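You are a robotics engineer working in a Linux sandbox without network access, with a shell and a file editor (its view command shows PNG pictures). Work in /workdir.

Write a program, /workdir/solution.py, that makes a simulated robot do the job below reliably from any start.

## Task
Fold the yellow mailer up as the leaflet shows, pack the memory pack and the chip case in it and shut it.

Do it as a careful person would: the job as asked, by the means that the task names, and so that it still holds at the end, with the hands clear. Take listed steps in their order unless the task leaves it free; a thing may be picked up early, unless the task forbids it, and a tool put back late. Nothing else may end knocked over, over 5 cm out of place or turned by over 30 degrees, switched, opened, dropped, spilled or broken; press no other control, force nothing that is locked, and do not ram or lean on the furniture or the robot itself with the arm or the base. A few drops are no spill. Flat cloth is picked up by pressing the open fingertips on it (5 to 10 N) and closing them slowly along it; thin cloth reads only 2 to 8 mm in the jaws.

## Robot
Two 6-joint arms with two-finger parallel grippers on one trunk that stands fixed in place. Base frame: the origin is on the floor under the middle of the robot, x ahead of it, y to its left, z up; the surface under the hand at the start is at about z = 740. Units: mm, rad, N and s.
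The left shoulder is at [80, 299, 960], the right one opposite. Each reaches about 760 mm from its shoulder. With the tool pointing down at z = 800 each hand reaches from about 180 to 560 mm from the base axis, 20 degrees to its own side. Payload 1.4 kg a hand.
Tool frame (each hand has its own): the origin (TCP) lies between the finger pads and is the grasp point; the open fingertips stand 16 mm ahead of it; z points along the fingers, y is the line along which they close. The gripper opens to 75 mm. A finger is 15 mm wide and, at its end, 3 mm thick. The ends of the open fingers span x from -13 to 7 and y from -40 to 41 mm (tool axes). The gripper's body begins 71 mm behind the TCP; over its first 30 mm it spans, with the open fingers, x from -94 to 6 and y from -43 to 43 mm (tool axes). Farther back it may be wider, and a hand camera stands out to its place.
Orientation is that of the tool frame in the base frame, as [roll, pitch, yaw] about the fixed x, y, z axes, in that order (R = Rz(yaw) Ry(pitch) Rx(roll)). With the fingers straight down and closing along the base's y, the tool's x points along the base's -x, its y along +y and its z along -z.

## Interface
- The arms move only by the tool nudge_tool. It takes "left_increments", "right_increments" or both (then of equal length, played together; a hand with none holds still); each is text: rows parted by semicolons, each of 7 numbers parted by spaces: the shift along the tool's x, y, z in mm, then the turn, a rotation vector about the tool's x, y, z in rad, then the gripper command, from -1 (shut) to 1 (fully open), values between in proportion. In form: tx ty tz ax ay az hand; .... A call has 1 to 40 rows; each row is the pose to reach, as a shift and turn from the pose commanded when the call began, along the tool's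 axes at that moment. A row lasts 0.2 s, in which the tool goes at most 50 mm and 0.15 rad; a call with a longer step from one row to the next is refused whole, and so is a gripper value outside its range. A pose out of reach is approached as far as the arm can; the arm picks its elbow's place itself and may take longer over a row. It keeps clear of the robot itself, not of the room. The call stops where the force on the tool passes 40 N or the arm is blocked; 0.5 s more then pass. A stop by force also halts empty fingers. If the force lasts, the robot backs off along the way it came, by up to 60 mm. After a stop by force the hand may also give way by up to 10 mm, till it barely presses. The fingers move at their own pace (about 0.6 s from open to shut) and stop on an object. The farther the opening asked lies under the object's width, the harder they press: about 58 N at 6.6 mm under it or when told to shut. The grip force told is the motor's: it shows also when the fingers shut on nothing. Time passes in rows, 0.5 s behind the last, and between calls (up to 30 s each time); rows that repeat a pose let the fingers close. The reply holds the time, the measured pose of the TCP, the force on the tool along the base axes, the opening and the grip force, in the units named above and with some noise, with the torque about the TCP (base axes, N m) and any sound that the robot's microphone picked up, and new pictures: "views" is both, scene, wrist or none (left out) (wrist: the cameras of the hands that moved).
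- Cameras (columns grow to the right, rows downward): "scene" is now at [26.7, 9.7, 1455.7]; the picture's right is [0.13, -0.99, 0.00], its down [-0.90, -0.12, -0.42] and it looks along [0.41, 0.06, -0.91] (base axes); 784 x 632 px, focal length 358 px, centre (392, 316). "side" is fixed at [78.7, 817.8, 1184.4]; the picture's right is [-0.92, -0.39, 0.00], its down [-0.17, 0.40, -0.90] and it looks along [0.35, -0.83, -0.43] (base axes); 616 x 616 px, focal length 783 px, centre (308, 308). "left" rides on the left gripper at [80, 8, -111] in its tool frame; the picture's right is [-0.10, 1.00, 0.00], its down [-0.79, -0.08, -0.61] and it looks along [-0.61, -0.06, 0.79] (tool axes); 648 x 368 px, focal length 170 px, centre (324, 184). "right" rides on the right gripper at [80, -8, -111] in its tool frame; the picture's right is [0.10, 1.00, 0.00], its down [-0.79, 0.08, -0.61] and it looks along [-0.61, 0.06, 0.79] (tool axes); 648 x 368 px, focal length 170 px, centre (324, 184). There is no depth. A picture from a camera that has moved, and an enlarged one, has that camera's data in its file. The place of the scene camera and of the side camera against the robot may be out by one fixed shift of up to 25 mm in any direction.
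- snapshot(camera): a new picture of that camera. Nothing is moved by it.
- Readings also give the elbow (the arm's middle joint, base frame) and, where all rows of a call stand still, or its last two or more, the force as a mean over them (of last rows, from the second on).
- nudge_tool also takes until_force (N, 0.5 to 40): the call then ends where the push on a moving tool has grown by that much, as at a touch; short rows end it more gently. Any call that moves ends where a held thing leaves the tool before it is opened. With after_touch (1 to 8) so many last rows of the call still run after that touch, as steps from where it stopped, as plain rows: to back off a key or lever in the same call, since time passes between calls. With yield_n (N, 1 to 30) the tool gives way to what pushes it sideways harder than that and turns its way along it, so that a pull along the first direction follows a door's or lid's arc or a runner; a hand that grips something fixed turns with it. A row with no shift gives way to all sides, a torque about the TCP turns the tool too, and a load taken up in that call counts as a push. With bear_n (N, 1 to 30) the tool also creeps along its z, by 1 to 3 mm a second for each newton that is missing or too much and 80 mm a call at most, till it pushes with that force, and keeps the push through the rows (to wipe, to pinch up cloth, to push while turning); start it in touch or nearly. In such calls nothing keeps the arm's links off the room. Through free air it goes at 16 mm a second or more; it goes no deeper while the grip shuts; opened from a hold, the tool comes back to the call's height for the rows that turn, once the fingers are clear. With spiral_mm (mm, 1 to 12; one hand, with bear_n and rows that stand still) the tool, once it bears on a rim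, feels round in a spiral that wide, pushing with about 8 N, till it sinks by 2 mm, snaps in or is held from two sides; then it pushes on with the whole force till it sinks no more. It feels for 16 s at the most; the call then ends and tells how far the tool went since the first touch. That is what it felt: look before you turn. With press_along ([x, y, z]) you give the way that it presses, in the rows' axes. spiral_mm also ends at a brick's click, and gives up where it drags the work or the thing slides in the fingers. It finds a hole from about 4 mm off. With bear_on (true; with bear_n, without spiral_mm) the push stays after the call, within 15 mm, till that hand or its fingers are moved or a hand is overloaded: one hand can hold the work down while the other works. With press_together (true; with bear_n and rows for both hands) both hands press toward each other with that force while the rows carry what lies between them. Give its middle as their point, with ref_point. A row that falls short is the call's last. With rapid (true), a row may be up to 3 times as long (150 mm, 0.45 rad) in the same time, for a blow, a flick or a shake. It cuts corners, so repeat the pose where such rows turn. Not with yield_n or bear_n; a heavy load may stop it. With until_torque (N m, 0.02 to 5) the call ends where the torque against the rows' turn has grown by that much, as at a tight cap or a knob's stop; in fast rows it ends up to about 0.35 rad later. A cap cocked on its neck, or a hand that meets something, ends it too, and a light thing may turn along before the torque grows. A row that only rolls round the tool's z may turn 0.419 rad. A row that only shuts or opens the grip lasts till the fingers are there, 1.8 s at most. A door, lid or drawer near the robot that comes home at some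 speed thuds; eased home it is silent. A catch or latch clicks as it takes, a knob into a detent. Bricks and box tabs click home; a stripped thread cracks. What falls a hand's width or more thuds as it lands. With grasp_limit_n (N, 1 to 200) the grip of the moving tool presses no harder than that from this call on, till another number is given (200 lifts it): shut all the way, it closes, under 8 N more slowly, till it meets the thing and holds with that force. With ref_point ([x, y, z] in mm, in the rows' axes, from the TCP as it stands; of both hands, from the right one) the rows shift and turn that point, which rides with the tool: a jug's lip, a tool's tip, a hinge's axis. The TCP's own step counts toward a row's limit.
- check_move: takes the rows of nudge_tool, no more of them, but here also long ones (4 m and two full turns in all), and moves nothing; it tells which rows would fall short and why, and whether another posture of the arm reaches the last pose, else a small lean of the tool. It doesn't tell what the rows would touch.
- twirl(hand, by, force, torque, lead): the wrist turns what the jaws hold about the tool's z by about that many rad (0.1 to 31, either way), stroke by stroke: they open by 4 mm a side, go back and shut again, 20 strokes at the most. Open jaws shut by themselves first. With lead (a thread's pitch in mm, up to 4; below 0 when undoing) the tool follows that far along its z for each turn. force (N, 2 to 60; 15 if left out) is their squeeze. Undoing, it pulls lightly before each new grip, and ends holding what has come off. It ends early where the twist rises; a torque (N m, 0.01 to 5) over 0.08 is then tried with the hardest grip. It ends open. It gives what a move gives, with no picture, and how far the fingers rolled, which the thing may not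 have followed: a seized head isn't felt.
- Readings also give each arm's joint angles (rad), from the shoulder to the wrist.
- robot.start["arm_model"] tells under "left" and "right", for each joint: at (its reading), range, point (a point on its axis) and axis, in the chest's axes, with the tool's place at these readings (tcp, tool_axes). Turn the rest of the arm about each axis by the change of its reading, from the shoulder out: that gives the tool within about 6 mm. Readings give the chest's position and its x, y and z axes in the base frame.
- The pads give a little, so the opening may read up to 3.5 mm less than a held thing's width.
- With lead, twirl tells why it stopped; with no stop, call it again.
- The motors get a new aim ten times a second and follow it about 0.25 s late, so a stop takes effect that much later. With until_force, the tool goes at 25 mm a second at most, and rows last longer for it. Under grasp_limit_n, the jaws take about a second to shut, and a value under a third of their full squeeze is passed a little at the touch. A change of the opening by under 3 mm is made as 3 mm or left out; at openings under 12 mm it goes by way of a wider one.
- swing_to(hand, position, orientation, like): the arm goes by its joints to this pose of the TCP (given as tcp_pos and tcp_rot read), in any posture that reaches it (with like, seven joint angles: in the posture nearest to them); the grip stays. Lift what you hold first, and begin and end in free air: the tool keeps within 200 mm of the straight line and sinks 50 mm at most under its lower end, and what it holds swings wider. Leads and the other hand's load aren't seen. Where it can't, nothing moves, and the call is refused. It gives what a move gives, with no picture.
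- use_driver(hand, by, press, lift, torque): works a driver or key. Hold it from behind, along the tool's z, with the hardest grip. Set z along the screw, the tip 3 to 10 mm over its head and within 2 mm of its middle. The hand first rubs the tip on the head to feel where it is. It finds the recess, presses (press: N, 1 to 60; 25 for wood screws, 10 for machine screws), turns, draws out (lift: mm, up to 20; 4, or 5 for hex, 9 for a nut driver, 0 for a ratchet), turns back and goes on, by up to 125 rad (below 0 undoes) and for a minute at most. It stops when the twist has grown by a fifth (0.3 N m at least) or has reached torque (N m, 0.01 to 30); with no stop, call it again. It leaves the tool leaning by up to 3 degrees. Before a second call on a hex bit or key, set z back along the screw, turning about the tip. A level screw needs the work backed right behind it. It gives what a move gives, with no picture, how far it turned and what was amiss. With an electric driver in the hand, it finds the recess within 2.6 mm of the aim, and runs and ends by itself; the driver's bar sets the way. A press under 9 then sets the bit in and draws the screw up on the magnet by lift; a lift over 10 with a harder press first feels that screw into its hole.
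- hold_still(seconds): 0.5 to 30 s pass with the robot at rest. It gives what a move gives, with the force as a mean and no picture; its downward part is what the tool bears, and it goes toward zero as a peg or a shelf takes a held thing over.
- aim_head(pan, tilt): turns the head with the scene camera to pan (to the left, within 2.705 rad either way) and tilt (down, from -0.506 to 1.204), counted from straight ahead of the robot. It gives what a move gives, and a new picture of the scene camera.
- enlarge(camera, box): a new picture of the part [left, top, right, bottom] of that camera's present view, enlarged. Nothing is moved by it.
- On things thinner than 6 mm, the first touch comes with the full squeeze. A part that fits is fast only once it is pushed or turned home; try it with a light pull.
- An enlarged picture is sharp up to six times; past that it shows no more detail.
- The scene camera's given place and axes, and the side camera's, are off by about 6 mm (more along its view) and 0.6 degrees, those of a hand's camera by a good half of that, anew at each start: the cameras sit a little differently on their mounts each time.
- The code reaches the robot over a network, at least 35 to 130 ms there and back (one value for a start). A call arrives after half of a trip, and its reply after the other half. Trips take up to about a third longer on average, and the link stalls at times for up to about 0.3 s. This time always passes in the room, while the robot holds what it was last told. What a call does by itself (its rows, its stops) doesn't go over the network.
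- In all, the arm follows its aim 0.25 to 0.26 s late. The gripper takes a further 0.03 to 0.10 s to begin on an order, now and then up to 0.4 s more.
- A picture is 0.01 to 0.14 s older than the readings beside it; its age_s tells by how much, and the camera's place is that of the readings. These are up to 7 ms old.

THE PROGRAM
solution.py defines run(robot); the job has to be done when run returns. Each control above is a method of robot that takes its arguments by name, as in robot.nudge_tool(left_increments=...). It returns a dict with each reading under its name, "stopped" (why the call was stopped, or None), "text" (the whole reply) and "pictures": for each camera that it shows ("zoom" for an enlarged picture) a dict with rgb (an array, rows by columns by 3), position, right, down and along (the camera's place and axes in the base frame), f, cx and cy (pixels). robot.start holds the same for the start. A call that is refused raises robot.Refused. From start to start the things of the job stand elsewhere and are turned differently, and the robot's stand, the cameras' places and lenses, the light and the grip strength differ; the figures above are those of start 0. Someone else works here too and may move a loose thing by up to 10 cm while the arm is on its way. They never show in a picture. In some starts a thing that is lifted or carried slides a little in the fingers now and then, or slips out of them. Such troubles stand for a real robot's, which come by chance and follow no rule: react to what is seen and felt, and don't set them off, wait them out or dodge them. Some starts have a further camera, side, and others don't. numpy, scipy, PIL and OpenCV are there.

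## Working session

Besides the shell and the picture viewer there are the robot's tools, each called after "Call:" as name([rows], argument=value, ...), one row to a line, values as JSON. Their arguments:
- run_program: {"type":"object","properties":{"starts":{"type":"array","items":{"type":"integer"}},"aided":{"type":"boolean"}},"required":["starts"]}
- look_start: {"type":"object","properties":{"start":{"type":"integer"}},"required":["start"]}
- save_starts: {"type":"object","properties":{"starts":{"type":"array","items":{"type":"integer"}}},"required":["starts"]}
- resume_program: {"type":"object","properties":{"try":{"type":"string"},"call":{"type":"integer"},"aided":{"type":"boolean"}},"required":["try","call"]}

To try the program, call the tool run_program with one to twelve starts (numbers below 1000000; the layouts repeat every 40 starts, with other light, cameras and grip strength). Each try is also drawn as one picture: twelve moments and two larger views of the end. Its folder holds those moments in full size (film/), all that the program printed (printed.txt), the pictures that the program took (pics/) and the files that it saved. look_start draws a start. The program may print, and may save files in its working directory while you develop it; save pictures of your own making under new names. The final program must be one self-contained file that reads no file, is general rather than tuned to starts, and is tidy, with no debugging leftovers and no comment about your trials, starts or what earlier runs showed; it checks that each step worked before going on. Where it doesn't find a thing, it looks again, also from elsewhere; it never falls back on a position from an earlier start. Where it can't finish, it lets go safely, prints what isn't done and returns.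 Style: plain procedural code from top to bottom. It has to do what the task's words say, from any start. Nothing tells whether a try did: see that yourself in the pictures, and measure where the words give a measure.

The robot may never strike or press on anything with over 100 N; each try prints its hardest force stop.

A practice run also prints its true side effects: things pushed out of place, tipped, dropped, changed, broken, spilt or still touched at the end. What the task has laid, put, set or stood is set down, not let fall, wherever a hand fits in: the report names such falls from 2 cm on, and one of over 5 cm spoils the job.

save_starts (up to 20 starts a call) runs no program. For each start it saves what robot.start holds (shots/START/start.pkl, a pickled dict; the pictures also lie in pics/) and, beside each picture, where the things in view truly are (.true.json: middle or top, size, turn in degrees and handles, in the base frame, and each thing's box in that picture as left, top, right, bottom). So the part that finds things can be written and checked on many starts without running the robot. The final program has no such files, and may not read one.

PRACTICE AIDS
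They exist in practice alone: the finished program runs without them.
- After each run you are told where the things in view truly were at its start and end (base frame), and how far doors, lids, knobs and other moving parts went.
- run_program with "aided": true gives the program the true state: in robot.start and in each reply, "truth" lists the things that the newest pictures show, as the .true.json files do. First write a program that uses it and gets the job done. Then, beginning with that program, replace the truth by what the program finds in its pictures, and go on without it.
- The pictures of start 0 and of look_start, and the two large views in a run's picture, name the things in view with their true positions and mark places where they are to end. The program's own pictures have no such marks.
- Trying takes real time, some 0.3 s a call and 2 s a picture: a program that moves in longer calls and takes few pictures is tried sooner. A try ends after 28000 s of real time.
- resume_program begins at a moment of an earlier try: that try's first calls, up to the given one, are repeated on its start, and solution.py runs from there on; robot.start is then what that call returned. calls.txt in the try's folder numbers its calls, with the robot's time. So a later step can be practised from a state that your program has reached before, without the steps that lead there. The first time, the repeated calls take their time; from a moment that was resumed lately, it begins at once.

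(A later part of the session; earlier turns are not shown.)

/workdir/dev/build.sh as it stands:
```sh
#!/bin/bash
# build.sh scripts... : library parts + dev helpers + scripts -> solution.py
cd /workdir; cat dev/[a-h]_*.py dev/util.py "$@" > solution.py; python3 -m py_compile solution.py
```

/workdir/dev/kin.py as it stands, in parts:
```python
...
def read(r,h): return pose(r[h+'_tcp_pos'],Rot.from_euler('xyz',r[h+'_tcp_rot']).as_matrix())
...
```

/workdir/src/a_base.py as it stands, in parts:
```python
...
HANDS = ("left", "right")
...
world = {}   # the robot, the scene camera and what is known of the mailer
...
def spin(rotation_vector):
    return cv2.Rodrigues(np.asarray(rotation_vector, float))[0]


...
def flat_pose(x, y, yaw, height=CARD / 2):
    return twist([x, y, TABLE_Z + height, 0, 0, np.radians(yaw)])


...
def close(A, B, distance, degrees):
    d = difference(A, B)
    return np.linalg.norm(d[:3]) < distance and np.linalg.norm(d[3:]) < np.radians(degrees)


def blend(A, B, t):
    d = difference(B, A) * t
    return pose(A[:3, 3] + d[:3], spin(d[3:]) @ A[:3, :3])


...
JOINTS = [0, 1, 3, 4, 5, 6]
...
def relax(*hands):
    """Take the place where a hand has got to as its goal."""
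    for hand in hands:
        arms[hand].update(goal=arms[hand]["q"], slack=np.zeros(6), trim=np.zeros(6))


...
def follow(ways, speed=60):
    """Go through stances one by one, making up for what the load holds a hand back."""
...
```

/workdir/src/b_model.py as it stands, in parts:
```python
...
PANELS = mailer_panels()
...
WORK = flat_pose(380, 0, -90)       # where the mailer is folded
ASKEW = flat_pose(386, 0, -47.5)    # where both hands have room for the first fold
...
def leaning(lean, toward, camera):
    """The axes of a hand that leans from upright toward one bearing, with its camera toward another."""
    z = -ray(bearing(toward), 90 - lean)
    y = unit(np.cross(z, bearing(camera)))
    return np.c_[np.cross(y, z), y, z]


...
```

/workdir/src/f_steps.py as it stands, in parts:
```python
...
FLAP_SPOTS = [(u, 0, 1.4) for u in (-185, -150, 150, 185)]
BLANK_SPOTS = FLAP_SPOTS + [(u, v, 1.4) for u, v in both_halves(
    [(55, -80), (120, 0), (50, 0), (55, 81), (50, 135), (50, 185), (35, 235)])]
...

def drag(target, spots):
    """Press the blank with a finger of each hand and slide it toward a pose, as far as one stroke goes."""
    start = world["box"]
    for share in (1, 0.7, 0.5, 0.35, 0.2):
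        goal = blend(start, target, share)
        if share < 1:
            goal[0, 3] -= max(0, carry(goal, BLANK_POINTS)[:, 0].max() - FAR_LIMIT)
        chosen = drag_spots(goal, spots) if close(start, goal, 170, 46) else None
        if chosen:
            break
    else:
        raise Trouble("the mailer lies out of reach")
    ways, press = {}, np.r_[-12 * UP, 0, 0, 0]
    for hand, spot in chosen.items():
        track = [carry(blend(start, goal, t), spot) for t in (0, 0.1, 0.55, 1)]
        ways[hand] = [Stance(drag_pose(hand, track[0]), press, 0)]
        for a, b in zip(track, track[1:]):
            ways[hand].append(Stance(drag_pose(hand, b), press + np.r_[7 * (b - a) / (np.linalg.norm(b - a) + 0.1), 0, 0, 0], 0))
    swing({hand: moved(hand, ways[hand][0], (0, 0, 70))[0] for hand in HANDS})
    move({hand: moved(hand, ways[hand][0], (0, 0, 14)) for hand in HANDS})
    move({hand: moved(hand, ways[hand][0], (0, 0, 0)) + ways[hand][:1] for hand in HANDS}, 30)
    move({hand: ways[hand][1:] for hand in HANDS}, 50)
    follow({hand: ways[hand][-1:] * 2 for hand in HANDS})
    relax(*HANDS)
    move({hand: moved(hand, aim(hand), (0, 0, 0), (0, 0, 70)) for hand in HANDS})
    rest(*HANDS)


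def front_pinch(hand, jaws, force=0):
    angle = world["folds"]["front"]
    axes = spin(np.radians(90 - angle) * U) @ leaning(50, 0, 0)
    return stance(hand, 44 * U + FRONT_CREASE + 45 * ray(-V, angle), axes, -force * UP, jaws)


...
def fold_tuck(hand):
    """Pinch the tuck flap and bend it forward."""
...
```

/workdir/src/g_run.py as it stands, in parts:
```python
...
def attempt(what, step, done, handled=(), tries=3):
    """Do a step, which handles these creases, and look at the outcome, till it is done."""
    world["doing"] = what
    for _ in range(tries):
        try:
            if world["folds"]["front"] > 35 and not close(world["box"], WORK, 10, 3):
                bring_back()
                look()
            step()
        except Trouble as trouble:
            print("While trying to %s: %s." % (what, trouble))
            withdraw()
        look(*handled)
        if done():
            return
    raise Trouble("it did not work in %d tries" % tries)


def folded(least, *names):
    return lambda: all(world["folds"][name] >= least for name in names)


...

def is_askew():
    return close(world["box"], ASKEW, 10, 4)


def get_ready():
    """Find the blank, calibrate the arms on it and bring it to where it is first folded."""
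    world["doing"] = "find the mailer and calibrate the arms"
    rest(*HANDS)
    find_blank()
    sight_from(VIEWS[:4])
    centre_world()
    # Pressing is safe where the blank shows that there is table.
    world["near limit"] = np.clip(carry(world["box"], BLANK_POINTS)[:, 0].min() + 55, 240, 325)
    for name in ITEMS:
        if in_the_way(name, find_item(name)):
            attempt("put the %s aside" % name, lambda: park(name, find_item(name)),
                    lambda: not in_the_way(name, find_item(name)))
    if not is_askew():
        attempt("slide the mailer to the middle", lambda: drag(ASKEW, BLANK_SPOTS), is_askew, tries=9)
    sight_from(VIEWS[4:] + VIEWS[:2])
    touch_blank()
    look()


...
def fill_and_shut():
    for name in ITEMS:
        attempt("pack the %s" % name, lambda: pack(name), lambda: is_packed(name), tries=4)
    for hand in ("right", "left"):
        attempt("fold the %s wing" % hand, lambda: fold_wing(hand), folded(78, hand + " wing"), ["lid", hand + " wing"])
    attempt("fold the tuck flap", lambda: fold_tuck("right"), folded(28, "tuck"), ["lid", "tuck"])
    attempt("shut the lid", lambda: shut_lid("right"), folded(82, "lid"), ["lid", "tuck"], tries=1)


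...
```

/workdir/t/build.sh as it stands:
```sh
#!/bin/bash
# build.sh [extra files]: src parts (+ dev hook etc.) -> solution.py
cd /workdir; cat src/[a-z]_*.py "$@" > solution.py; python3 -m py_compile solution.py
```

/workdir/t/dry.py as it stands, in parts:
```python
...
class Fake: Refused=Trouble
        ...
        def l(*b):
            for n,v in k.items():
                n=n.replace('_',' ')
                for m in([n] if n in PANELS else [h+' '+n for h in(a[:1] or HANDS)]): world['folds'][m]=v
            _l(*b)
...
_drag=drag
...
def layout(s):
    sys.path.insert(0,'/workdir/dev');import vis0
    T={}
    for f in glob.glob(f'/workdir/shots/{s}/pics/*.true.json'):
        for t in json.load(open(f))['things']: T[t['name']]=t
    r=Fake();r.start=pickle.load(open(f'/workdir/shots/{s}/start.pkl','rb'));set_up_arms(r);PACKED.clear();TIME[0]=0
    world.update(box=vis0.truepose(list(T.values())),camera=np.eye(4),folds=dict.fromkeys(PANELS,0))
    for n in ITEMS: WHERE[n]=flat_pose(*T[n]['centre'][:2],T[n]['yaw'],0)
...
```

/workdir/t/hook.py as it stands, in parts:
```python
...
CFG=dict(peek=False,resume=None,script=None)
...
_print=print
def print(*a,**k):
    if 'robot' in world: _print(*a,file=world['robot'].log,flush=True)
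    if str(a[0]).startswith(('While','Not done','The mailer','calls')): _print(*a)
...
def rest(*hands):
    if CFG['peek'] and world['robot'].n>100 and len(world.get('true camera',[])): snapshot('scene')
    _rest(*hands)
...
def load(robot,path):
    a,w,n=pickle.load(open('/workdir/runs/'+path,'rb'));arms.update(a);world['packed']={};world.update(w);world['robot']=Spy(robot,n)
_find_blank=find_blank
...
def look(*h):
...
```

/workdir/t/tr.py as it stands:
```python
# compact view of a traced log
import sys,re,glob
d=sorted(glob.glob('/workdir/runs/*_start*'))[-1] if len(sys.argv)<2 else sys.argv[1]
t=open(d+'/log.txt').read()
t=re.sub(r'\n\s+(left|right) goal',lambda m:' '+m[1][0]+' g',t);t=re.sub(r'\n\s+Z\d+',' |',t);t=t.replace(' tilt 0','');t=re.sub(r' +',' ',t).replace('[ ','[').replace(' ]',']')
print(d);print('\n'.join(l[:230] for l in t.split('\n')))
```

View /tmp/m.png

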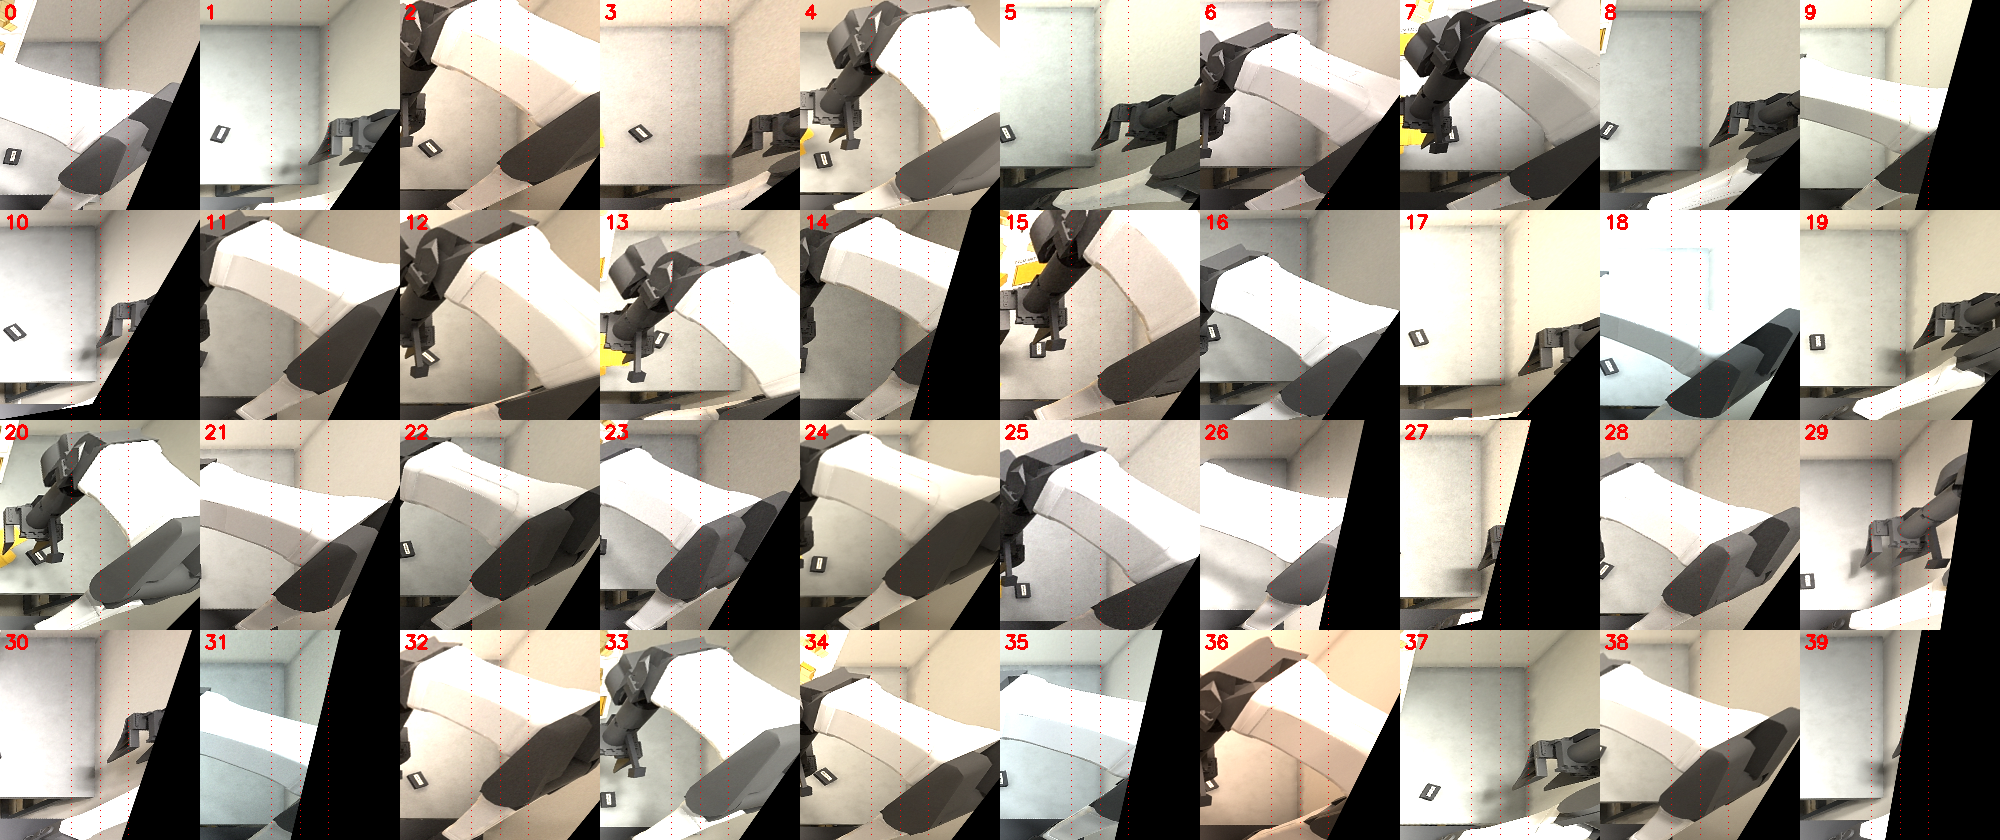

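```bash
cd /workdir; python3 - <<'E'
s=open('t/hook.py').read()
s=s.replace("""    a,w,n=pickle.load(open('/workdir/runs/'+path,'rb'));arms""","""    if not isinstance(path,str):
        def off(p):
            d,c=p.split('/');t={int(l.split()[0]):float(l.split()[1]) for l in open('/workdir/runs/%s/calls.txt'%d) if l[0].isdigit()}
            a=pickle.load(open('/workdir/runs/'+p,'rb'))[0]
            return sum(np.abs(np.array(robot.start[h+'_joint angles'])[JOINTS]-a[h]['q']).sum() for h in HANDS) if 'left_joint angles' in robot.start else abs(t[int(c[3:6])]-robot.start['clock'])
        path=min(path,key=off);_print('resumed',path)
    a,w,n=pickle.load(open('/workdir/runs/'+path,'rb'));arms""")
open('t/hook.py','w').write(s)
E
cat > /tmp/c.py <<'E'
def _s(): fold_tuck('right');look('lid','tuck')
CFG.update(resume=['101_start19/ck_424.pkl','101_start35/ck_465.pkl','101_start29/ck_447.pkl'],script=_s,trace=['fold_tuck'],split=['fold_tuck'],zoom=((0,30,130),130),only=['lid','tuck','back'],side=[150,100,500,450])
E
t/build.sh t/hook.py /tmp/c.py
```

```text
(no output)
```

Call:
resume_program(try="101_start19", call=424, aided=true)

```text
start 19: the program ran to its end; ended at 1047 s after 38 calls; force stops 0; side effects: none; picture: runs/102_start19/film.png
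truly, at the start (base frame, mm): yellow mailer middle [461.0, -6.0, 741.0], turned -136.0 degrees; memory pack middle [377.0, 345.0, 748.0], turned 116.0 degrees; yellow mailer inside top [464.0, -9.0, 743.0], turned -136.0 degrees; chip case middle [467.0, -308.0, 748.0], turned 4.0 degrees; yellow mailer left front ear middle [484.0, 128.0, 741.0], turned to -0.0 degrees (shut 90.0, open 0.0); yellow mailer front wall middle [404.0, 52.0, 741.0], turned to 0.0 degrees (shut 90.0, open 0.0); yellow mailer right front ear middle [327.0, -26.0, 741.0], turned to -0.0 degrees (shut 90.0, open 0.0); yellow mailer left outer wall middle [547.0, 79.0, 741.0], turned to -0.0 degrees (shut 90.0, open 0.0); yellow mailer left wall top middle [570.0, 102.0, 741.0], turned to -0.0 degrees (shut 90.0, open 0.0); yellow mailer left inner wall middle [593.0, 124.0, 741.0], turned to -0.0 degrees (shut 90.0, open 0.0); yellow mailer right outer wall middle [375.0, -90.0, 741.0], turned to -0.0 degrees (shut 90.0, open 0.0); yellow mailer left back ear middle [595.0, 14.0, 741.0], turned to 0.0 degrees (shut 90.0, open 0.0); yellow mailer right wall top middle [351.0, -113.0, 741.0], turned to -0.0 degrees (shut 90.0, open 0.0); yellow mailer back wall middle [518.0, -64.0, 741.0], turned to -0.0 degrees (shut 90.0, open 0.0); yellow mailer right inner wall middle [329.0, -136.0, 741.0], turned to -0.0 degrees (shut 90.0, open 0.0); yellow mailer right back ear middle [438.0, -140.0, 741.0], turned to 0.0 degrees (shut 90.0, open 0.0)
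truly, at the end (base frame, mm): yellow mailer middle [386.0, 0.0, 741.0], turned -91.0 degrees; memory pack middle [397.0, -4.0, 751.0], turned 88.0 degrees; yellow mailer inside top [390.0, 0.0, 743.0], turned -91.0 degrees; chip case middle [395.0, -1.0, 767.0], turned -1.0 degrees; yellow mailer right wall top middle [385.0, -88.0, 800.0], turned to 94.2 degrees (shut 90.0, open 0.0); yellow mailer right lid wing middle [413.0, -80.0, 850.0], turned to 88.6 degrees (shut 90.0, open 0.0); yellow mailer left wall top middle [387.0, 88.0, 800.0], turned to 92.8 degrees (shut 90.0, open 0.0); yellow mailer right front ear middle [356.0, -87.0, 770.0], turned to 89.4 degrees (shut 90.0, open 0.0); yellow mailer left front ear middle [358.0, 88.0, 770.0], turned to 89.4 degrees (shut 90.0, open 0.0); yellow mailer left lid wing middle [415.0, 80.0, 850.0], turned to 88.4 degrees (shut 90.0, open 0.0); yellow mailer right outer wall middle [385.0, -91.0, 771.0], turned to 89.5 degrees (shut 90.0, open 0.0); yellow mailer left outer wall middle [387.0, 91.0, 771.0], turned to 89.5 degrees (shut 90.0, open 0.0); yellow mailer right inner wall middle [385.0, -84.0, 771.0], turned to 85.1 degrees (shut 90.0, open 0.0); yellow mailer left inner wall middle [387.0, 84.0, 772.0], turned to 86.5 degrees (shut 90.0, open 0.0); yellow mailer right back ear middle [414.0, -88.0, 769.0], turned to 89.4 degrees (shut 90.0, open 0.0); yellow mailer left back ear middle [416.0, 87.0, 769.0], turned to 89.4 degrees (shut 90.0, open 0.0)
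truly, parts that move: yellow mailer left front ear turns from 90 (shut) to 0 (open) degrees: -0 at the start, -21.5 to 156 on the way, 89.4 at the end; yellow mailer front wall turns from 90 (shut) to 0 (open) degrees: 0 at the start, -3.7 to 146.2 on the way, 89.4 at the end; yellow mailer right front ear turns from 90 (shut) to 0 (open) degrees: -0 at the start, -21.5 to 157.4 on the way, 89.4 at the end; yellow mailer left outer wall turns from 90 (shut) to 0 (open) degrees: -0 at the start, -0.1 to 90.6 on the way, 89.5 at the end; yellow mailer left wall top turns from 90 (shut) to 0 (open) degrees: -0 at the start, -0.4 to 95.1 on the way, 92.8 at the end; yellow mailer left inner wall turns from 90 (shut) to 0 (open) degrees: -0 at the start, -0 to 111.3 on the way, 86.5 at the end; yellow mailer right outer wall turns from 90 (shut) to 0 (open) degrees: -0 at the start, -0.1 to 90.4 on the way, 89.5 at the end; yellow mailer left back ear turns from 90 (shut) to 0 (open) degrees: 0 at the start, -33.2 to 164.3 on the way, 89.4 at the end
resumed 101_start19/ck_424.pkl
calls 462 clock 1046.5 clicks 2
```

```bash
cd /workdir; python3 t/tr.py; ls runs/102_start19/pics | tail -40 | grep png
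```

```text
/workdir/runs/102_start19
T425 fold_tuck:1389 r g [195. 30.9 191.9] is [194.4 29. 192.7] F [1.7 -8. -2.8] gap 59.5 0.0 | [0.2 -1.7] 0.4 lbe=89 rbe=89
T427 fold_tuck:1389 r g [25. 50.9 191.9] is [22.7 49.6 193.4] F [6.8 -10.4 -5.8] gap 59.5 0.0 | [0.2 -1.7] 0.4 lbe=89 rbe=89
T429 fold_tuck:1390 r g [25. 50.9 191.9] is [24.8 51.6 192.4] F [6.7 -10.3 -3.6] gap 59.5 0.1 | [0.2 -1.7] 0.4 lbe=89 rbe=89
T431 fold_tuck:1390 r g [25. 50.9 191.9] is [25.2 51. 189.5] F [-6.2 8. 2.6] gap 59.5 0.0 | [0.2 -1.7] 0.4 lbe=89 rbe=89
T433 fold_tuck:1390 r g [25. 50.9 191.9] is [23.4 50.4 191.5] F [-4. 8.3 2.5] gap 59.5 0.0 | [0.2 -1.7] 0.4 lbe=89 rbe=89
T435 fold_tuck:1390 r g [25. 50.9 191.9] is [25.9 52. 192.8] F [6.3 -11. -4.] gap 59.5 0.1 | [0.2 -1.7] 0.4 lbe=89 rbe=89
T437 fold_tuck:1391 r g [25. 50.9 191.9] is [26.3 51.7 192.8] F [2.3 -5.4 0.4] gap 1.9 57.1 | [0.2 -1.7] 0.4 lbe=89 rbe=89
T439 fold_tuck:1394 r g [25. 31.9 190.4] is [24.9 30.7 191.5] F [-3.4 7.7 7.1] gap 1.9 56.4 | [0.2 -2.] 0.5 ba=91 li=6 tu=3 lbe=89 rbe=90
T441 fold_tuck:1394 r g [25. 23.7 187.8] is [26.2 16.4 187.7] F [-3.1 3.7 7.3] gap 1.9 57.2 | [0.2 -2.] 0.5 ba=91 li=10 tu=12 lbe=89 rbe=90
T443 fold_tuck:1394 r g [25. 14.3 181.3] is [25.7 9.7 181.4] F [-1.5 0.9 6.9] gap 1.9 57.0 | [-0. -2.] 0.7 ba=91 li=8 tu=35 lbe=89 rbe=90
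T445 fold_tuck:1394 r g [25. 7.7 171.9] is [24.7 8. 170.9] F [0.2 -1.4 8.2] gap 1.9 56.9 | [-1. -2.] -0.2 tilt 1 ba=90 li=6 tu=60 lbe=89 rbe=90
T447 fold_tuck:1394 r g [25. 5.1 163.7] is [25.1 5.9 162.2] F [-1.9 -0.5 7.5] gap 1.9 57.3 | [-1.5 -1.6] 0.2 ba=90 tu=76 lbe=89 rbe=89
T450 fold_tuck:1396 r g [25. 7.5 171.3] is [25.3 10. 171.8] F [1.1 -1.2 -0.3] gap 1.9 56.9 | [-2. -1.7] -0.3 ba=90 tu=62 lbe=89 rbe=89
T452 fold_tuck:1396 r g [25. 12.3 179.1] is [24.9 17.2 180.8] F [-0.5 0.3 -0.8] gap 1.9 56.7 | [-2. -1.] -0.2 ba=90 tu=47 lbe=89 rbe=89
T454 fold_tuck:1397 r g [25. 12.3 179.1] is [24.5 14.8 178.5] F [0.7 -0.3 -5.1] gap 40.0 0.1 | [-2.3 -1.1] -0.0 ba=90 tu=42 lbe=89 rbe=89
T456 fold_tuck:1398 r g [25. -19.8 206.1] is [21.8 -19.9 209.6] F [-0.1 1.2 -3.3] gap 40.0 0.0 | [-2.3 -1.1] -0.0 ba=90 tu=42 lbe=89 rbe=89
T458 fold_tuck:1399 r g [155. -29.8 206.1] is [153.6 -26.6 207.6] F [-4.1 3.1 1.9] gap 40.0 0.0 | [-2.3 -1.1] -0.0 ba=90 tu=42 lbe=89 rbe=89
T460 fold_tuck:1399 r g [385.9 -152.1 190.] is [384.3 -152.7 189.4] F [-2.8 -4.4 -3.5] gap 0.0 40.6 | [-2.1 -1.4] 0.1 ba=90 tu=42 lbe=89 rbe=89
L462 1046s [fold the left wing] [388. 0.8] -90.9 moved [-2. 0.5] -0.1 fr=89 ba=91 li=6 tu=24 lfe=90 lbe=95 lw=89 lo=90 lt=78 li=102 rfe=92 rbe=95 rw=92 ro=90 rt=92 ri=88 
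calls 462 clock 1046.5 clicks 2

478_zoom.png
480_zoom.png
482_zoom.png
484_zoom.png
486_zoom.png
488_zoom.png
490_zoom.png
492_zoom.png
494_zoom.png
496_zoom.png
498_zoom.png
500_zoom.png
502_zoom.png
505_zoom.png
507_zoom.png
509_zoom.png
511_zoom.png
513_zoom.png
515_zoom.png
516_zoom.png
```

```bash
cd /workdir; for s in 26 35; do echo == $s; grep -v "stops so far.*\]$" runs/101_start$s/log.txt | head -30 | cut -c1-330; grep -m2 -i "stopped" runs/101_start$s/log.txt | cut -c1-600; done; sed -n 44,56p runs/101_start26/calls.txt; python3 t/lg.py 101 | grep -E "==|slide|aside|blank" | cut -c1-120
```

```text
== 26
blank [340.2 125.2] -110 t2w [ 12.2 -23.2]
L21 33s [find the mailer and calibrate the arms] [340.5 125.2] -109.5 moved [-0.1  0.2] -0.0 fr=3 
  item memory pack 300 c0.28 [335.4 447.1] 77 err [-0.9 -1.7]
  item chip case 300 c0.82 [ 372.1 -181.7] 172 err [0.1 1.7]
  item chip case 300 c0.82 [ 372.1 -181.7] 172 err [0.1 1.7]
  item chip case 60 c0.68 [ 370.1 -182.1] 172 err [-1.9  1.3]
  hold chip case 47.4 [-10.3   0.9   2.5] tilt 1
  hold chip case 47.4 [-10.6  -1.    3. ] tilt 1
L48 69s [put the chip case aside] [328.2 152. ] -109.5 moved [0. 0.] -0.0 fr=3 
  item chip case 300 c0.89 [ 409.7 -368.6] -1 err [0.7 3. ]
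While trying to slide the mailer to the middle: the arms were stopped (stopped in row 4 (left hand): the force on the tool passed its limit at 40 N (the readings are from after the stop); the commanded pose is now the measured one).
L60 100s [slide the mailer to the middle] [330.5 144. ] -106.6 moved [6.8 4.8] 2.9 fr=3 
L70 126s [slide the mailer to the middle] [355.7  70. ] -74.8 moved [63.7 45.4] 31.8 fr=3 
L80 153s [slide the mailer to the middle] [373.5  16. ] -53.7 moved [56.8  3. ] 21.1 fr=3 
L89 180s [slide the mailer to the middle] [382.   2.] -48.7 moved [16.3 -1.4] 5.0 fr=3 
L120 238s [slide the mailer to the middle] [382.   2.] -48.7 moved [0. 0.] 0.0 fr=3 
L134 268s [slide the mailer to the middle] [382.   2.] -48.7 moved [0. 0.] 0.0 fr=3 
L154 329s [lift the front and the back wall] [368.8   2.5] -89.1 moved [ -2.5 -11.2] 0.9 fr=49 ba=38 
While trying to raise the front and the back wall: the left hand cannot reach [267. 192. 836.].
L159 336s [raise the front and the back wall] [369.    2.5] -89.1 moved [0.  0.2] -0.0 fr=49 ba=38 
While trying to raise the front and the back wall: the left hand cannot reach [267. 192. 836.].
L164 343s [raise the front and the back wall] [369.    2.5] -89.1 moved [0. 0.] -0.0 fr=49 ba=38 lbe=-2 
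While trying to raise the front and the back wall: the left hand cannot reach [267. 192. 836.].
L169 350s [raise the front and the back wall] [369.    2.5] -89.1 moved [0. 0.] -0.0 fr=49 ba=38 lbe=-2 
Not done: could not raise the front and the back wall, nor what comes after it: it did not work in 3 tries.
calls 173 clock 357.6 clicks 0
   call 53 ['get_ready', 'drag'] ['stops so far: 1, the hardest at 40 N', 'stopped in row 4 (left hand): the force on the tool passed its limit at 40 N (the readings are from after the stop); the commanded pose is now the mea']
While trying to slide the mailer to the middle: the arms were stopped (stopped in row 4 (left hand): the force on the tool passed its limit at 40 N (the readings are from after the stop); the commanded pose is now the measured one).
== 35
blank [328.9 107. ] 1 t2w [  9.2 -11.4]
L21 32s [find the mailer and calibrate the arms] [328.9 107.2] 1.4 moved [0.  0.2] 0.0  
  item memory pack 300 c0.28 [317.4 412.7] 16 err [-0.7 -1.9]
  item memory pack 300 c0.28 [317.4 412.7] 16 err [-0.7 -1.9]
  item memory pack 60 c0.24 [315.5 413.6] 16 err [-2.6 -0.9]
  hold memory pack 35.3 [-11.   -0.6   6.1] tilt 3
  hold memory pack 35.3 [-9.4 -0.3  6. ] tilt 2
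L48 68s [put the memory pack aside] [339.3  88.9] 4.6 moved [ 15.1 -24.6] 3.2  
  item memory pack 300 c0.27 [412.  410.6] 0 err [-1.1 -1.7]
  item chip case 300 c0.76 [ 385.  -233.6] 6 err [-1.1  2.1]
  item chip case 300 c0.75 [ 385.  -233.6] 6 err [-1.1  2.1]
  item chip case 60 c0.49 [ 383.8 -234.5] 6 err [-2.2  1.2]
  hold chip case 47.5 [-14.5   0.4   1.5] tilt 1
  hold chip case 47.5 [-14.5   1.1   2.4] tilt 0
L75 109s [put the chip case aside] [339.3  88.9] 4.6 moved [0. 0.] 0.0  
  item chip case 300 c0.82 [ 411.3 -367. ] 0 err [-0.3  1.7]
While trying to slide the mailer to the middle: the arms were stopped (stopped in row 12 (right hand): the force on the tool passed its limit at 40 N (the readings are from after the stop); the commanded pose is now the measured one).
L88 139s [slide the mailer to the middle] [354.3  63.7] -7.9 moved [ 12.9 -26.4] -12.5  
L98 170s [slide the mailer to the middle] [384.5  -1.6] -40.1 moved [ 38.9 -60.5] -32.2 fr=3 
L107 198s [slide the mailer to the middle] [385.   -4.6] -46.9 moved [ 2.3 -2. ] -6.8 fr=3 lt=2 
L138 253s [slide the mailer to the middle] [385.   -4.3] -46.9 moved [-0.2  0.2] -0.0 fr=2 lt=2 
L152 283s [slide the mailer to the middle] [385.   -4.3] -46.9 moved [0. 0.] -0.0 fr=2 lt=4 
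L172 344s [lift the front and the back wall] [379.5   1.2] -90.0 moved [-1.2 -0.5] -0.0 fr=49 ba=39 lt=4 
L194 415s [raise the front and the back wall] [380.    0.2] -89.9 moved [1.  0.5] 0.1 fr=70 ba=85 tu=2 lfe=-18 lbe=-18 lt=4 rfe=-17 rbe=-18 
L207 457s [raise the front and the back wall] [381.    0.2] -89.8 moved [0. 1.] 0.1 fr=90 ba=85 tu=2 lfe=-24 lbe=-17 rfe=-24 rbe=-17 
L229 523s [fold in the right ears] [380.8  -0.8] -89.7 moved [ 1.  -0.3] 0.1 fr=80 ba=72 tu=2 lfe=-24 lbe=-17 rfe=92 rbe=92 
L251 589s [fold in the left ears] [381.   -0.8] -89.7 moved [0.  0.2] 0.0 fr=78 ba=72 tu=2 lfe=97 lbe=88 rfe=92 rbe=92 
L265 630s [set the front and the back wall upright] [380.2  -0.2] -89.6 moved [-0.5 -0.7] 0.1 fr=91 ba=88 li=2 tu=2 lfe=97 lbe=88 rfe=92 rbe=92 
L272 648s [lift the side flaps] [380.2  -1.5] -89.4 moved [ 1.2 -0. ] 0.2 fr=91 ba=88 li=2 lfe=97 lbe=88 li=21 rfe=92 rbe=92 ro=6 ri=10 
L296 701s [roll the left side wall] [381.   -0.5] -89.4 moved [-1.   0.8] -0.0 fr=87 ba=88 li=2 tu=2 lfe=97 lbe=88 lo=90 lt=93 li=86 rfe=92 rbe=92 ro=4 ri=10 
   call 80 ['get_ready', 'drag'] ['stops so far: 1, the hardest at 40 N', 'stopped in row 12 (right hand): the force on the tool passed its limit at 40 N (the readings are from after the stop); the commanded pose is now the m']
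While trying to slide the mailer to the middle: the arms were stopped (stopped in row 12 (right hand): the force on the tool passed its limit at 40 N (the readings are from after the stop); the commanded pose is now the measured one).
44 62.6 s nudge_tool
45 64.6 s nudge_tool
46 66.5 s nudge_tool
47 69.3 s nudge_tool
48 69.4 s enlarge
49 73.3 s enlarge
50 78.2 s nudge_tool
51 79.6 s nudge_tool
52 82.1 s nudge_tool
53 83.7 s nudge_tool
54 84.7 s nudge_tool
55 85.7 s nudge_tool
56 90.0 s nudge_tool
== 101_start9
blank [380.5 100.4] -20 t2w [10.5 -22.4]
L48 put chip case aside: [373 113] -19 
L59 slide to middle: [399 15] -40 fr=0 
L68 slide to middle: [389 0] -47 
L99 slide to middle: [389 0] -47 
L113 slide to middle: [389 0] -47 
== 101_start16
blank [458.2 81.4] -113 t2w [-9.2 6.1]
L46 put chip case aside: [469 67] -112 
L57 slide to middle: [397 43] -84 
L67 slide to middle: [372 13] -54 
L76 slide to middle: [377 5] -49 
L85 slide to middle: [383 0] -48 fr=8 lw=8 lo=8 ERR fr:0
L116 slide to middle: [383 0] -48 ERR fr:0
L130 slide to middle: [383 1] -48 lo=6 ERR fr:0
== 101_start18
blank [351.6 67.7] -61 t2w [-24.9 -1.6]
L48 put chip case aside: [377 68] -61 
L59 slide to middle: [384 13] -50 
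L68 slide to middle: [386 1] -47 
L99 slide to middle: [387 1] -47 
L113 slide to middle: [387 1] -47 
== 101_start19
blank [485.3 -11.4] -136 t2w [24.3 -5.2]
L33 slide to middle: [384 17] -104 
L43 slide to middle: [364 12] -88 
L53 slide to middle: [373 11] -56 fr=8 ba=2 tu=-3 lw=18 lt=23 ERR fr:0 lw:0 lt:-0
L63 slide to middle: [383 1] -46 lw=12 lt=13 ERR fr:0 lw:0
L94 slide to middle: [383 1] -46 ba=0 ERR fr:0 lw:0
L108 slide to middle: [383 1] -46 ERR fr:0 lw:0
== 101_start21
blank [380.1 103.8] -52 t2w [6.2 2.1]
L54 put chip case aside: [374 97] -52 
L65 slide to middle: [384 13] -49 fr=2 
L74 slide to middle: [385 4] -47 lo=2 
L105 slide to middle: [385 4] -47 
L119 slide to middle: [385 4] -47 lo=0 
== 101_start26
blank [340.2 125.2] -110 t2w [12.2 -23.2]
L48 put chip case aside: [328 152 ] -109 
While trying to slide the mailer to the middle: the arms were stopped (stopped in row 4 (left hand): the force on the to
L60 slide to middle: [330 144 ] -106 
L70 slide to middle: [355 70 ] -74 
L80 slide to middle: [373 16 ] -53 
L89 slide to middle: [382 2] -48 
L120 slide to middle: [382 2] -48 
L134 slide to middle: [382 2] -48 
== 101_start29
blank [361.1 165.6] -106 t2w [5.5 8.8]
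L48 put chip case aside: [354 161] -106 
L59 slide to middle: [349 78] -76 fr=0 
L69 slide to middle: [368 8] -52 fr=4 
L79 slide to middle: [393 4] -49 fr=0 
L110 slide to middle: [393 4] -49 
L124 slide to middle: [393 4] -49 
== 101_start35
blank [328.9 107. ] 1 t2w [9.2 -11.4]
L48 put memory pack aside: [339 88] 4 
L75 put chip case aside: [339 88] 4 
While trying to slide the mailer to the middle: the arms were stopped (stopped in row 12 (right hand): the force on the 
L88 slide to middle: [354 63] -7 
L98 slide to middle: [384 -1] -40 fr=3 
L107 slide to middle: [385 -4] -46 lt=2 
L138 slide to middle: [385 -4] -46 
L152 slide to middle: [385 -4] -46 lt=4 
```

```bash
cd /workdir; cat t/dry.py; cat t/watch.py | head -60
```

```text
# dry run of the whole job on the true layouts: reach, arm-arm, base and box clearances
import glob,inspect,json,pickle,sys
for f in sorted(glob.glob('/workdir/src/[a-z]_*.py')): exec(compile(open(f).read(),f.split('/')[-1],'exec'))
np.set_printoptions(precision=1,suppress=True,linewidth=200)
def hand_pts(hand,gapmm):
    s=1 if hand=='left' else -1;S=[]
    for sg in(1,-1):
        for z,x0,th in[(-1.5,-4,3),(-8,-10,3.5),(-16,-19,4.5),(-26,-28,5.5),(-36,-37,8),(-46,-47,12),(-56,-58,15),(-66,-88,18),(-75,-88,19)]:
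            for x in np.linspace(x0,5.5-th/2,max(2,int((5-x0)/8)+1)): S.append((x,sg*(gapmm/2+th/2),z,th/2))
    for x in np.linspace(-78,-4,5):
        for y in(-33,-11,11,33): S.append((x,y,-97,12))
    S+=[(-44,0,-125,30),(-44,0,-150,30),(-85,0,-125,14),(88,8*s,-137,18)]+[(x,5*s,-145,7) for x in(0,20,40,60)]
    return np.array(S,float)
def spheres(hand,q,g):
    a=arms[hand];T=np.eye(4);P=[];A=[]
    for ax,pt,an in zip(a['axes'],a['points'],q-a['at']):
        P.append(carry(T,pt));A.append(T[:3,:3]@ax);T=T@about(pt,ax,an)
    T=T@a['tcp']@TIP
    h=hand_pts(hand,g);S=[(*p,r) for p,r in zip(carry(T,h[:,:3]),h[:,3])]
    W=P[4]-A[4]*((P[4]-P[3])@A[4]);o=unit(P[4]-W)
    S+=[(*(W+o*55),33),(*(W+o*68),28),(*W,32),(*(W+T[:3,2]*30),30),(*P[3],38),(*((P[3]+W)/2),33)]
    S+=[(*(P[3]+(P[2]-P[3])*t+[0,0,35*t]),36) for t in np.linspace(.15,1,7)]
    return np.array(S)
def clr(a,b): return (np.linalg.norm(a[:,None,:3]-b[None,:,:3],axis=2)-a[:,None,3]-b[None,:,3]).min()
def base_clear(s): d=np.maximum(np.c_[s[:,0]-153,s[:,2]-837,795-s[:,2]],0);return (np.linalg.norm(d,axis=1)-s[:,3]).min()
def box_clear(S,folds):
    P=carry(inverse(world['box']),S[:,:3]);out={}
    for name,M in panel_poses(folds).items():
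        p=carry(inverse(M),P);poly=np.array(PANELS[name][3],np.float32);near=np.abs(p[:,2])-S[:,3]<14
        if near.any():
            d=np.array([max(0,-cv2.pointPolygonTest(poly,(float(a),float(b)),True)) for a,b in p[near,:2]]);out[name]=(np.hypot(d,p[near,2])-S[near,3]-1.4).min()
    out['table']=(S[:,2]-740-S[:,3]).min();return out
TIME=[0];OPT=dict(box=True,all=False,wall=-470)
def play(paths,repeats=1,**o):
    count=max(len(p) for p in paths.values());worst=[999,999,9,9];ymin=0;near={};st=[x.function for x in inspect.stack()[:9]]
    f=[x for x in inspect.stack() if x.function not in('play','move','pin','swing','grip','go','follow','rest','approach','leave','pin_flap')][0]
    free=OPT['all'] or any(k in st for k in('swing','leave','approach'))
    for i in range(count):
        for h,p in paths.items():
            a=arms[h];q,push,jw=p[min(i,len(p)-1)];T,J=joint_chain(a,q+a['offsets'])
            a.update(goal=q,q=q,push=push,jaws=jw,gap=max(jw,GAP[0]),command=q+J.T@np.r_[push[:3],push[3:]+np.cross(T[:3,:3]@TIP[:3,3],push[:3])]/STIFFNESS)
            a['Sc']=spheres(h,a['command'],jw);a['S']=spheres(h,q,jw);c=a['command']
            ymin=min(ymin,(a['S'][:,1]-a['S'][:,3]).min())
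            worst[1]=min(worst[1],base_clear(a['Sc']));worst[2]=min(worst[2],c[2]);m=np.minimum(c-a['range'][:,0],a['range'][:,1]-c);JW[0]=m.argmin() if m.min()<worst[3] else JW[0];worst[3]=min(worst[3],m.min())
            if OPT['box'] and free and('swing' in st or OPT['all'] or('leave' in st and i>=count/2)or('approach' in st and i<count/2)):
                for k,d in box_clear(a['S'],world['folds']).items():
                    if d<(12 if 'swing' in st else 4): near[k]=int(min(near.get(k,99),d))
        if all('S' in a for a in arms.values()): worst[0]=min(worst[0],clr(arms['left']['Sc'],arms['right']['Sc']),clr(arms['left']['S'],arms['right']['S'])+8)
    tag='%s:%d %s %s'%(f.function,f.lineno,'/'.join(x for x in st if x in('swing','leave','approach','rest')),'+'.join(h[0] for h in paths))
    if worst[0]<42 or worst[1]<22 or worst[2]<OPT.get('j3',.5) or worst[3]<OPT.get('lim',.06): print('  !',tag,'clr %d base %d j3 %.2f lim %.2f'%tuple(worst),'j%d'%(JW[0]+1))
    if near: print('  near',tag,near)
    if ymin<OPT['wall']: print('  wall',tag,int(ymin))
    TIME[0]+=(count+repeats)*.2+.7
GAP=[2.5];JW=[0]
def _no(*a,**k): pass
look=settle=centre_world=fit_arm=_no
def sight_blank(h): arms[h]['sightings'].append(0)
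def wait(s): TIME[0]+=s
def check_hold(n): pass
class Fake: Refused=Trouble
def after(fn,**k):
    "set folds once fn's work is over (when it starts to leave)"
    f=globals()[fn]
    def w(*a):
        global leave
        _l=leave
        def l(*b):
            for n,v in k.items():
                n=n.replace('_',' ')
                for m in([n] if n in PANELS else [h+' '+n for h in(a[:1] or HANDS)]): world['folds'][m]=v
            _l(*b)
        leave=l
        try: f(*a)
        finally: leave=_l
    globals()[fn]=w
after('start_walls',front=49,back=40);after('overfold_back',back=84);after('overfold_front',front=82);after('fold_front_ear',front_ear=89);after('fold_back_ear',back_ear=89)
after('square_walls',front=87,back=87);after('roll_wall',outer=90,top=90,inner=90,front=89,back=89);after('fold_wing',wing=90);after('fold_tuck',tuck=40,lid=3);after('shut_lid',lid=90,tuck=90)
_pw=press_wall
def press_wall(h): _pw(h);world['clicks']+=1
_lf=lift_flaps
def lift_flaps():
    _lf()
    for h in HANDS: world['folds'].update({h+' outer':6,h+' top':9})
_drag=drag
def drag(target,spots):
    global drag_spots
    _d=drag_spots;G=[]
    def d(goal,s): r=_d(goal,s);G.append((goal,r));return r
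    drag_spots=d
    try: _drag(target,spots)
    finally: drag_spots=_d
    world['box']=G[-1][0];print('  drag ->',world['box'][:2,3],'%.0f'%yaw_of(world['box']),[s[:2] for s in G[-1][1].values()],'xmax %d'%carry(world['box'],BLANK_POINTS)[:,0].max())
WHERE={};PACKED=set()
def find_item(n,h=None): return WHERE[n]
def see_item_from(h,n,r): return WHERE[n]
_sd=set_down
def set_down(n,T):
    _sd(n,T)
    if abs(T[1,3])<100: PACKED.add(n)
    else: WHERE[n]=flat_pose(410,round(T[1,3]/10)*10,180,0);print('  parked',n,T[:2,3])
def is_packed(n): return n in PACKED
def layout(s):
    sys.path.insert(0,'/workdir/dev');import vis0
    T={}
    for f in glob.glob(f'/workdir/shots/{s}/pics/*.true.json'):
        for t in json.load(open(f))['things']: T[t['name']]=t
    r=Fake();r.start=pickle.load(open(f'/workdir/shots/{s}/start.pkl','rb'));set_up_arms(r);PACKED.clear();TIME[0]=0
    world.update(box=vis0.truepose(list(T.values())),camera=np.eye(4),folds=dict.fromkeys(PANELS,0))
    for n in ITEMS: WHERE[n]=flat_pose(*T[n]['centre'][:2],T[n]['yaw'],0)
find_blank=_no
def withdraw(): raise SystemExit('withdraw')
if __name__=='__main__': exec(sys.argv[1])
exec(open('/workdir/t/dry.py').read().split("if __name__")[0])
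layout(3);rest(*HANDS);world['box']=WORK
def state(**k):
    for n,v in k.items():
        n=n.replace('_',' ')
        for m in([n] if n in PANELS else [h+' '+n for h in HANDS]): world['folds'][m]=v
def watch(names):
    global play
    def play(paths,repeats=1,**o):
        f=[x for x in inspect.stack() if x.function not in('play','move','pin','swing','grip','go','follow','rest','approach','leave','pin_flap','l')][0]
        near={};w=[999,9,999]
        for i in range(max(len(p) for p in paths.values())):
            for h,p in paths.items():
                a=arms[h];q,push,jw=p[min(i,len(p)-1)];T,J=joint_chain(a,q+a['offsets'])
                a.update(goal=q,q=q,push=push,jaws=jw,gap=max(jw,2.5),command=q+J.T@np.r_[push[:3],push[3:]+np.cross(T[:3,:3]@TIP[:3,3],push[:3])]/STIFFNESS)
                a['Sc']=spheres(h,a['command'],jw);a['S']=spheres(h,q,jw);c=a['command']
                w[1]=min(w[1],*(c-a['range'][:,0]),*(a['range'][:,1]-c));w[2]=min(w[2],base_clear(a['Sc']))
                for k,d in box_clear(a['S'],world['folds']).items():
                    if any(n in k for n in names) and d<14: near[k]=int(min(near.get(k,99),d))
            w[0]=min(w[0],clr(arms['left']['Sc'],arms['right']['Sc']),clr(arms['left']['S'],arms['right']['S'])+8)
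        print('%s:%d'%(f.function,f.lineno),''.join(h[0] for h in paths),'clr %d lim %.2f base %d'%tuple(w),near)
exec(sys.argv[1])
```

```bash
cd /workdir; cat > /tmp/d1.py <<'E'
exec(open('/workdir/t/dry.py').read().split("if __name__")[0])
import io,contextlib
layout(3);rest(*HANDS);OPT.update(box=False,lim=.06)
def trial(f,box,**folds):
    world['box']=box;world['folds']=dict(dict.fromkeys(PANELS,0),**folds);b=io.StringIO()
    with contextlib.redirect_stdout(b):
        try: f()
        except Trouble as t: print('TROUBLE',t)
    relax(*HANDS);rest(*HANDS)
    return ' | '.join(l.strip()[:70] for l in b.getvalue().split('\n') if l)[:200]
if __name__=='__main__':
  for d in [(15,0,0),(-15,0,0),(0,15,0),(0,-15,0),(0,0,6),(0,0,-6),(-10,10,-5),(-10,-10,5)]:
    print('start_walls',d,trial(start_walls,flat_pose(386+d[0],d[1],-47.5+d[2])))
  for d in [(20,0,0),(-20,0,0),(0,20,0),(0,-20,0),(0,0,7),(0,0,-7)]:
    print('raise_walls',d,trial(raise_walls,flat_pose(380+d[0],d[1],-90+d[2]),front=49,back=39))
E
python3 /tmp/d1.py
```

```text
  wall <module>:3 swing/rest l+r -595
start_walls (15, 0, 0) 
start_walls (-15, 0, 0) 
start_walls (0, 15, 0) 
start_walls (0, -15, 0) 
start_walls (0, 0, 6) 
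start_walls (0, 0, -6) 
start_walls (-10, 10, -5) 
start_walls (-10, -10, 5) 
raise_walls (20, 0, 0) 
raise_walls (-20, 0, 0) 
raise_walls (0, 20, 0) 
raise_walls (0, -20, 0) 
raise_walls (0, 0, 7) TROUBLE the right hand cannot reach [ 598. -124.  833.]
raise_walls (0, 0, -7) 
```

```bash
cd /workdir; python3 - <<'E'
s=open('src/f_steps.py').read()
s=s.replace('''def drag(target, spots):
    """Press the blank with a finger of each hand and slide it toward a pose, as far as one stroke goes."""
    start = world["box"]
    for share in (1, 0.7, 0.5, 0.35, 0.2):
        goal = blend(start, target, share)
''','''def drag():
    """Press the blank with a finger of each hand and slide it toward the middle, as far as one stroke goes."""
    start = world["box"]
    spots = BLANK_SPOTS if max(world["folds"]["front"], world["folds"]["back"]) < 12 else FLAP_SPOTS
    for share in (1, 0.7, 0.5, 0.35, 0.2):
        goal = blend(start, ASKEW, share)
''')
s=s.replace("follow({hand: ways[hand][-1:] * 2 for hand in HANDS})","follow({hand: ways[hand][-1:] * 3 for hand in HANDS})")
s=s.replace('''    axes = spin(np.radians(90 - angle) * U) @ leaning(50, 0, 0)
''','''    axes = spin(np.radians(90 - angle) * U) @ leaning(np.interp(angle, [50, 75], [15, 50]), 0, 0)
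''')
open('src/f_steps.py','w').write(s)
s=open('src/g_run.py').read()
s=s.replace('''            if world["folds"]["front"] > 35 and not close(world["box"], WORK, 10, 3):
''','''            front = world["folds"]["front"]
            if front > 35 and not close(world["box"], WORK, 10 if front > 70 else 18, 4):
''')
s=s.replace('''def is_askew():
    return close(world["box"], ASKEW, 10, 4)
''','''def is_askew():
    return close(world["box"], ASKEW, 14, 5)


def slide_blank():
    if not is_askew():
        attempt("slide the mailer to the middle", drag, is_askew, tries=9)
''')
s=s.replace('''    if not is_askew():
        attempt("slide the mailer to the middle", lambda: drag(ASKEW, BLANK_SPOTS), is_askew, tries=9)
    sight_from''','''    slide_blank()
    sight_from''')
s=s.replace('''folded(28, "tuck")''','''folded(12, "tuck")''')
open('src/g_run.py','w').write(s)
s=open('t/dry.py').read()
s=s.replace("def drag(target,spots):","def drag():").replace("_drag(target,spots)","_drag()")
open('t/dry.py','w').write(s)
E
cat > /tmp/d2.py <<'E'
exec(open('/tmp/d1.py').read().split("if __name__=='__main__':\n  for")[0])
OPT.update(box=True)
for fr,ba in((49,39),(65,85),(89,89)):
  for d in [(-20,0,0),(20,0,7),(-70,0,0),(80,0,0),(0,80,0),(-50,-50,15),(50,-50,-20)]:
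    print(fr,d,trial(bring_back,flat_pose(380+d[0],d[1],-90+d[2]),front=fr,back=ba))
E
python3 /tmp/d2.py
```

```text
  wall <module>:3 swing/rest l+r -595
49 (-20, 0, 0) ! hold_front:80 approach r clr 328 base 10 j3 2.59 lim 0.17 j3 | ! hold_front:82  r clr 319 base 9 j3 2.54 lim 0.48 j3 | ! hold_front:83  r clr 319 base 14 j3 2.54 lim 0.51 j3
49 (20, 0, 7) 
49 (-70, 0, 0) ! hold_front:80 swing/approach l clr 406 base 18 j3 2.13 lim 0.14 j3 | ! hold_front:80 approach l clr 342 base -8 j3 2.58 lim 0.18 j3 | ! hold_front:82  l clr 329 base -12 j3 2.57 lim 0.47 j3 | ! hold
49 (80, 0, 0) 
49 (0, 80, 0) 
49 (-50, -50, 15) TROUBLE the right hand cannot reach [ 270. -242.  846.]
49 (50, -50, -20) 
65 (-20, 0, 0) 
65 (20, 0, 7) 
65 (-70, 0, 0) ! hold_front:80 approach r clr 383 base 19 j3 2.87 lim 0.09 j3 | ! hold_front:82  r clr 368 base 10 j3 2.81 lim 0.20 j3 | ! hold_front:83  r clr 372 base 10 j3 2.81 lim 0.25 j3 | ! hold_front:87  r cl
65 (80, 0, 0) 
65 (0, 80, 0) 
65 (-50, -50, 15) TROUBLE the right hand cannot reach [ 296. -249.  853.]
65 (50, -50, -20) 
89 (-20, 0, 0) 
89 (20, 0, 7) 
89 (-70, 0, 0) 
89 (80, 0, 0) 
89 (0, 80, 0) 
89 (-50, -50, 15) TROUBLE the right hand cannot reach [ 329. -248.  853.]
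89 (50, -50, -20) 
```

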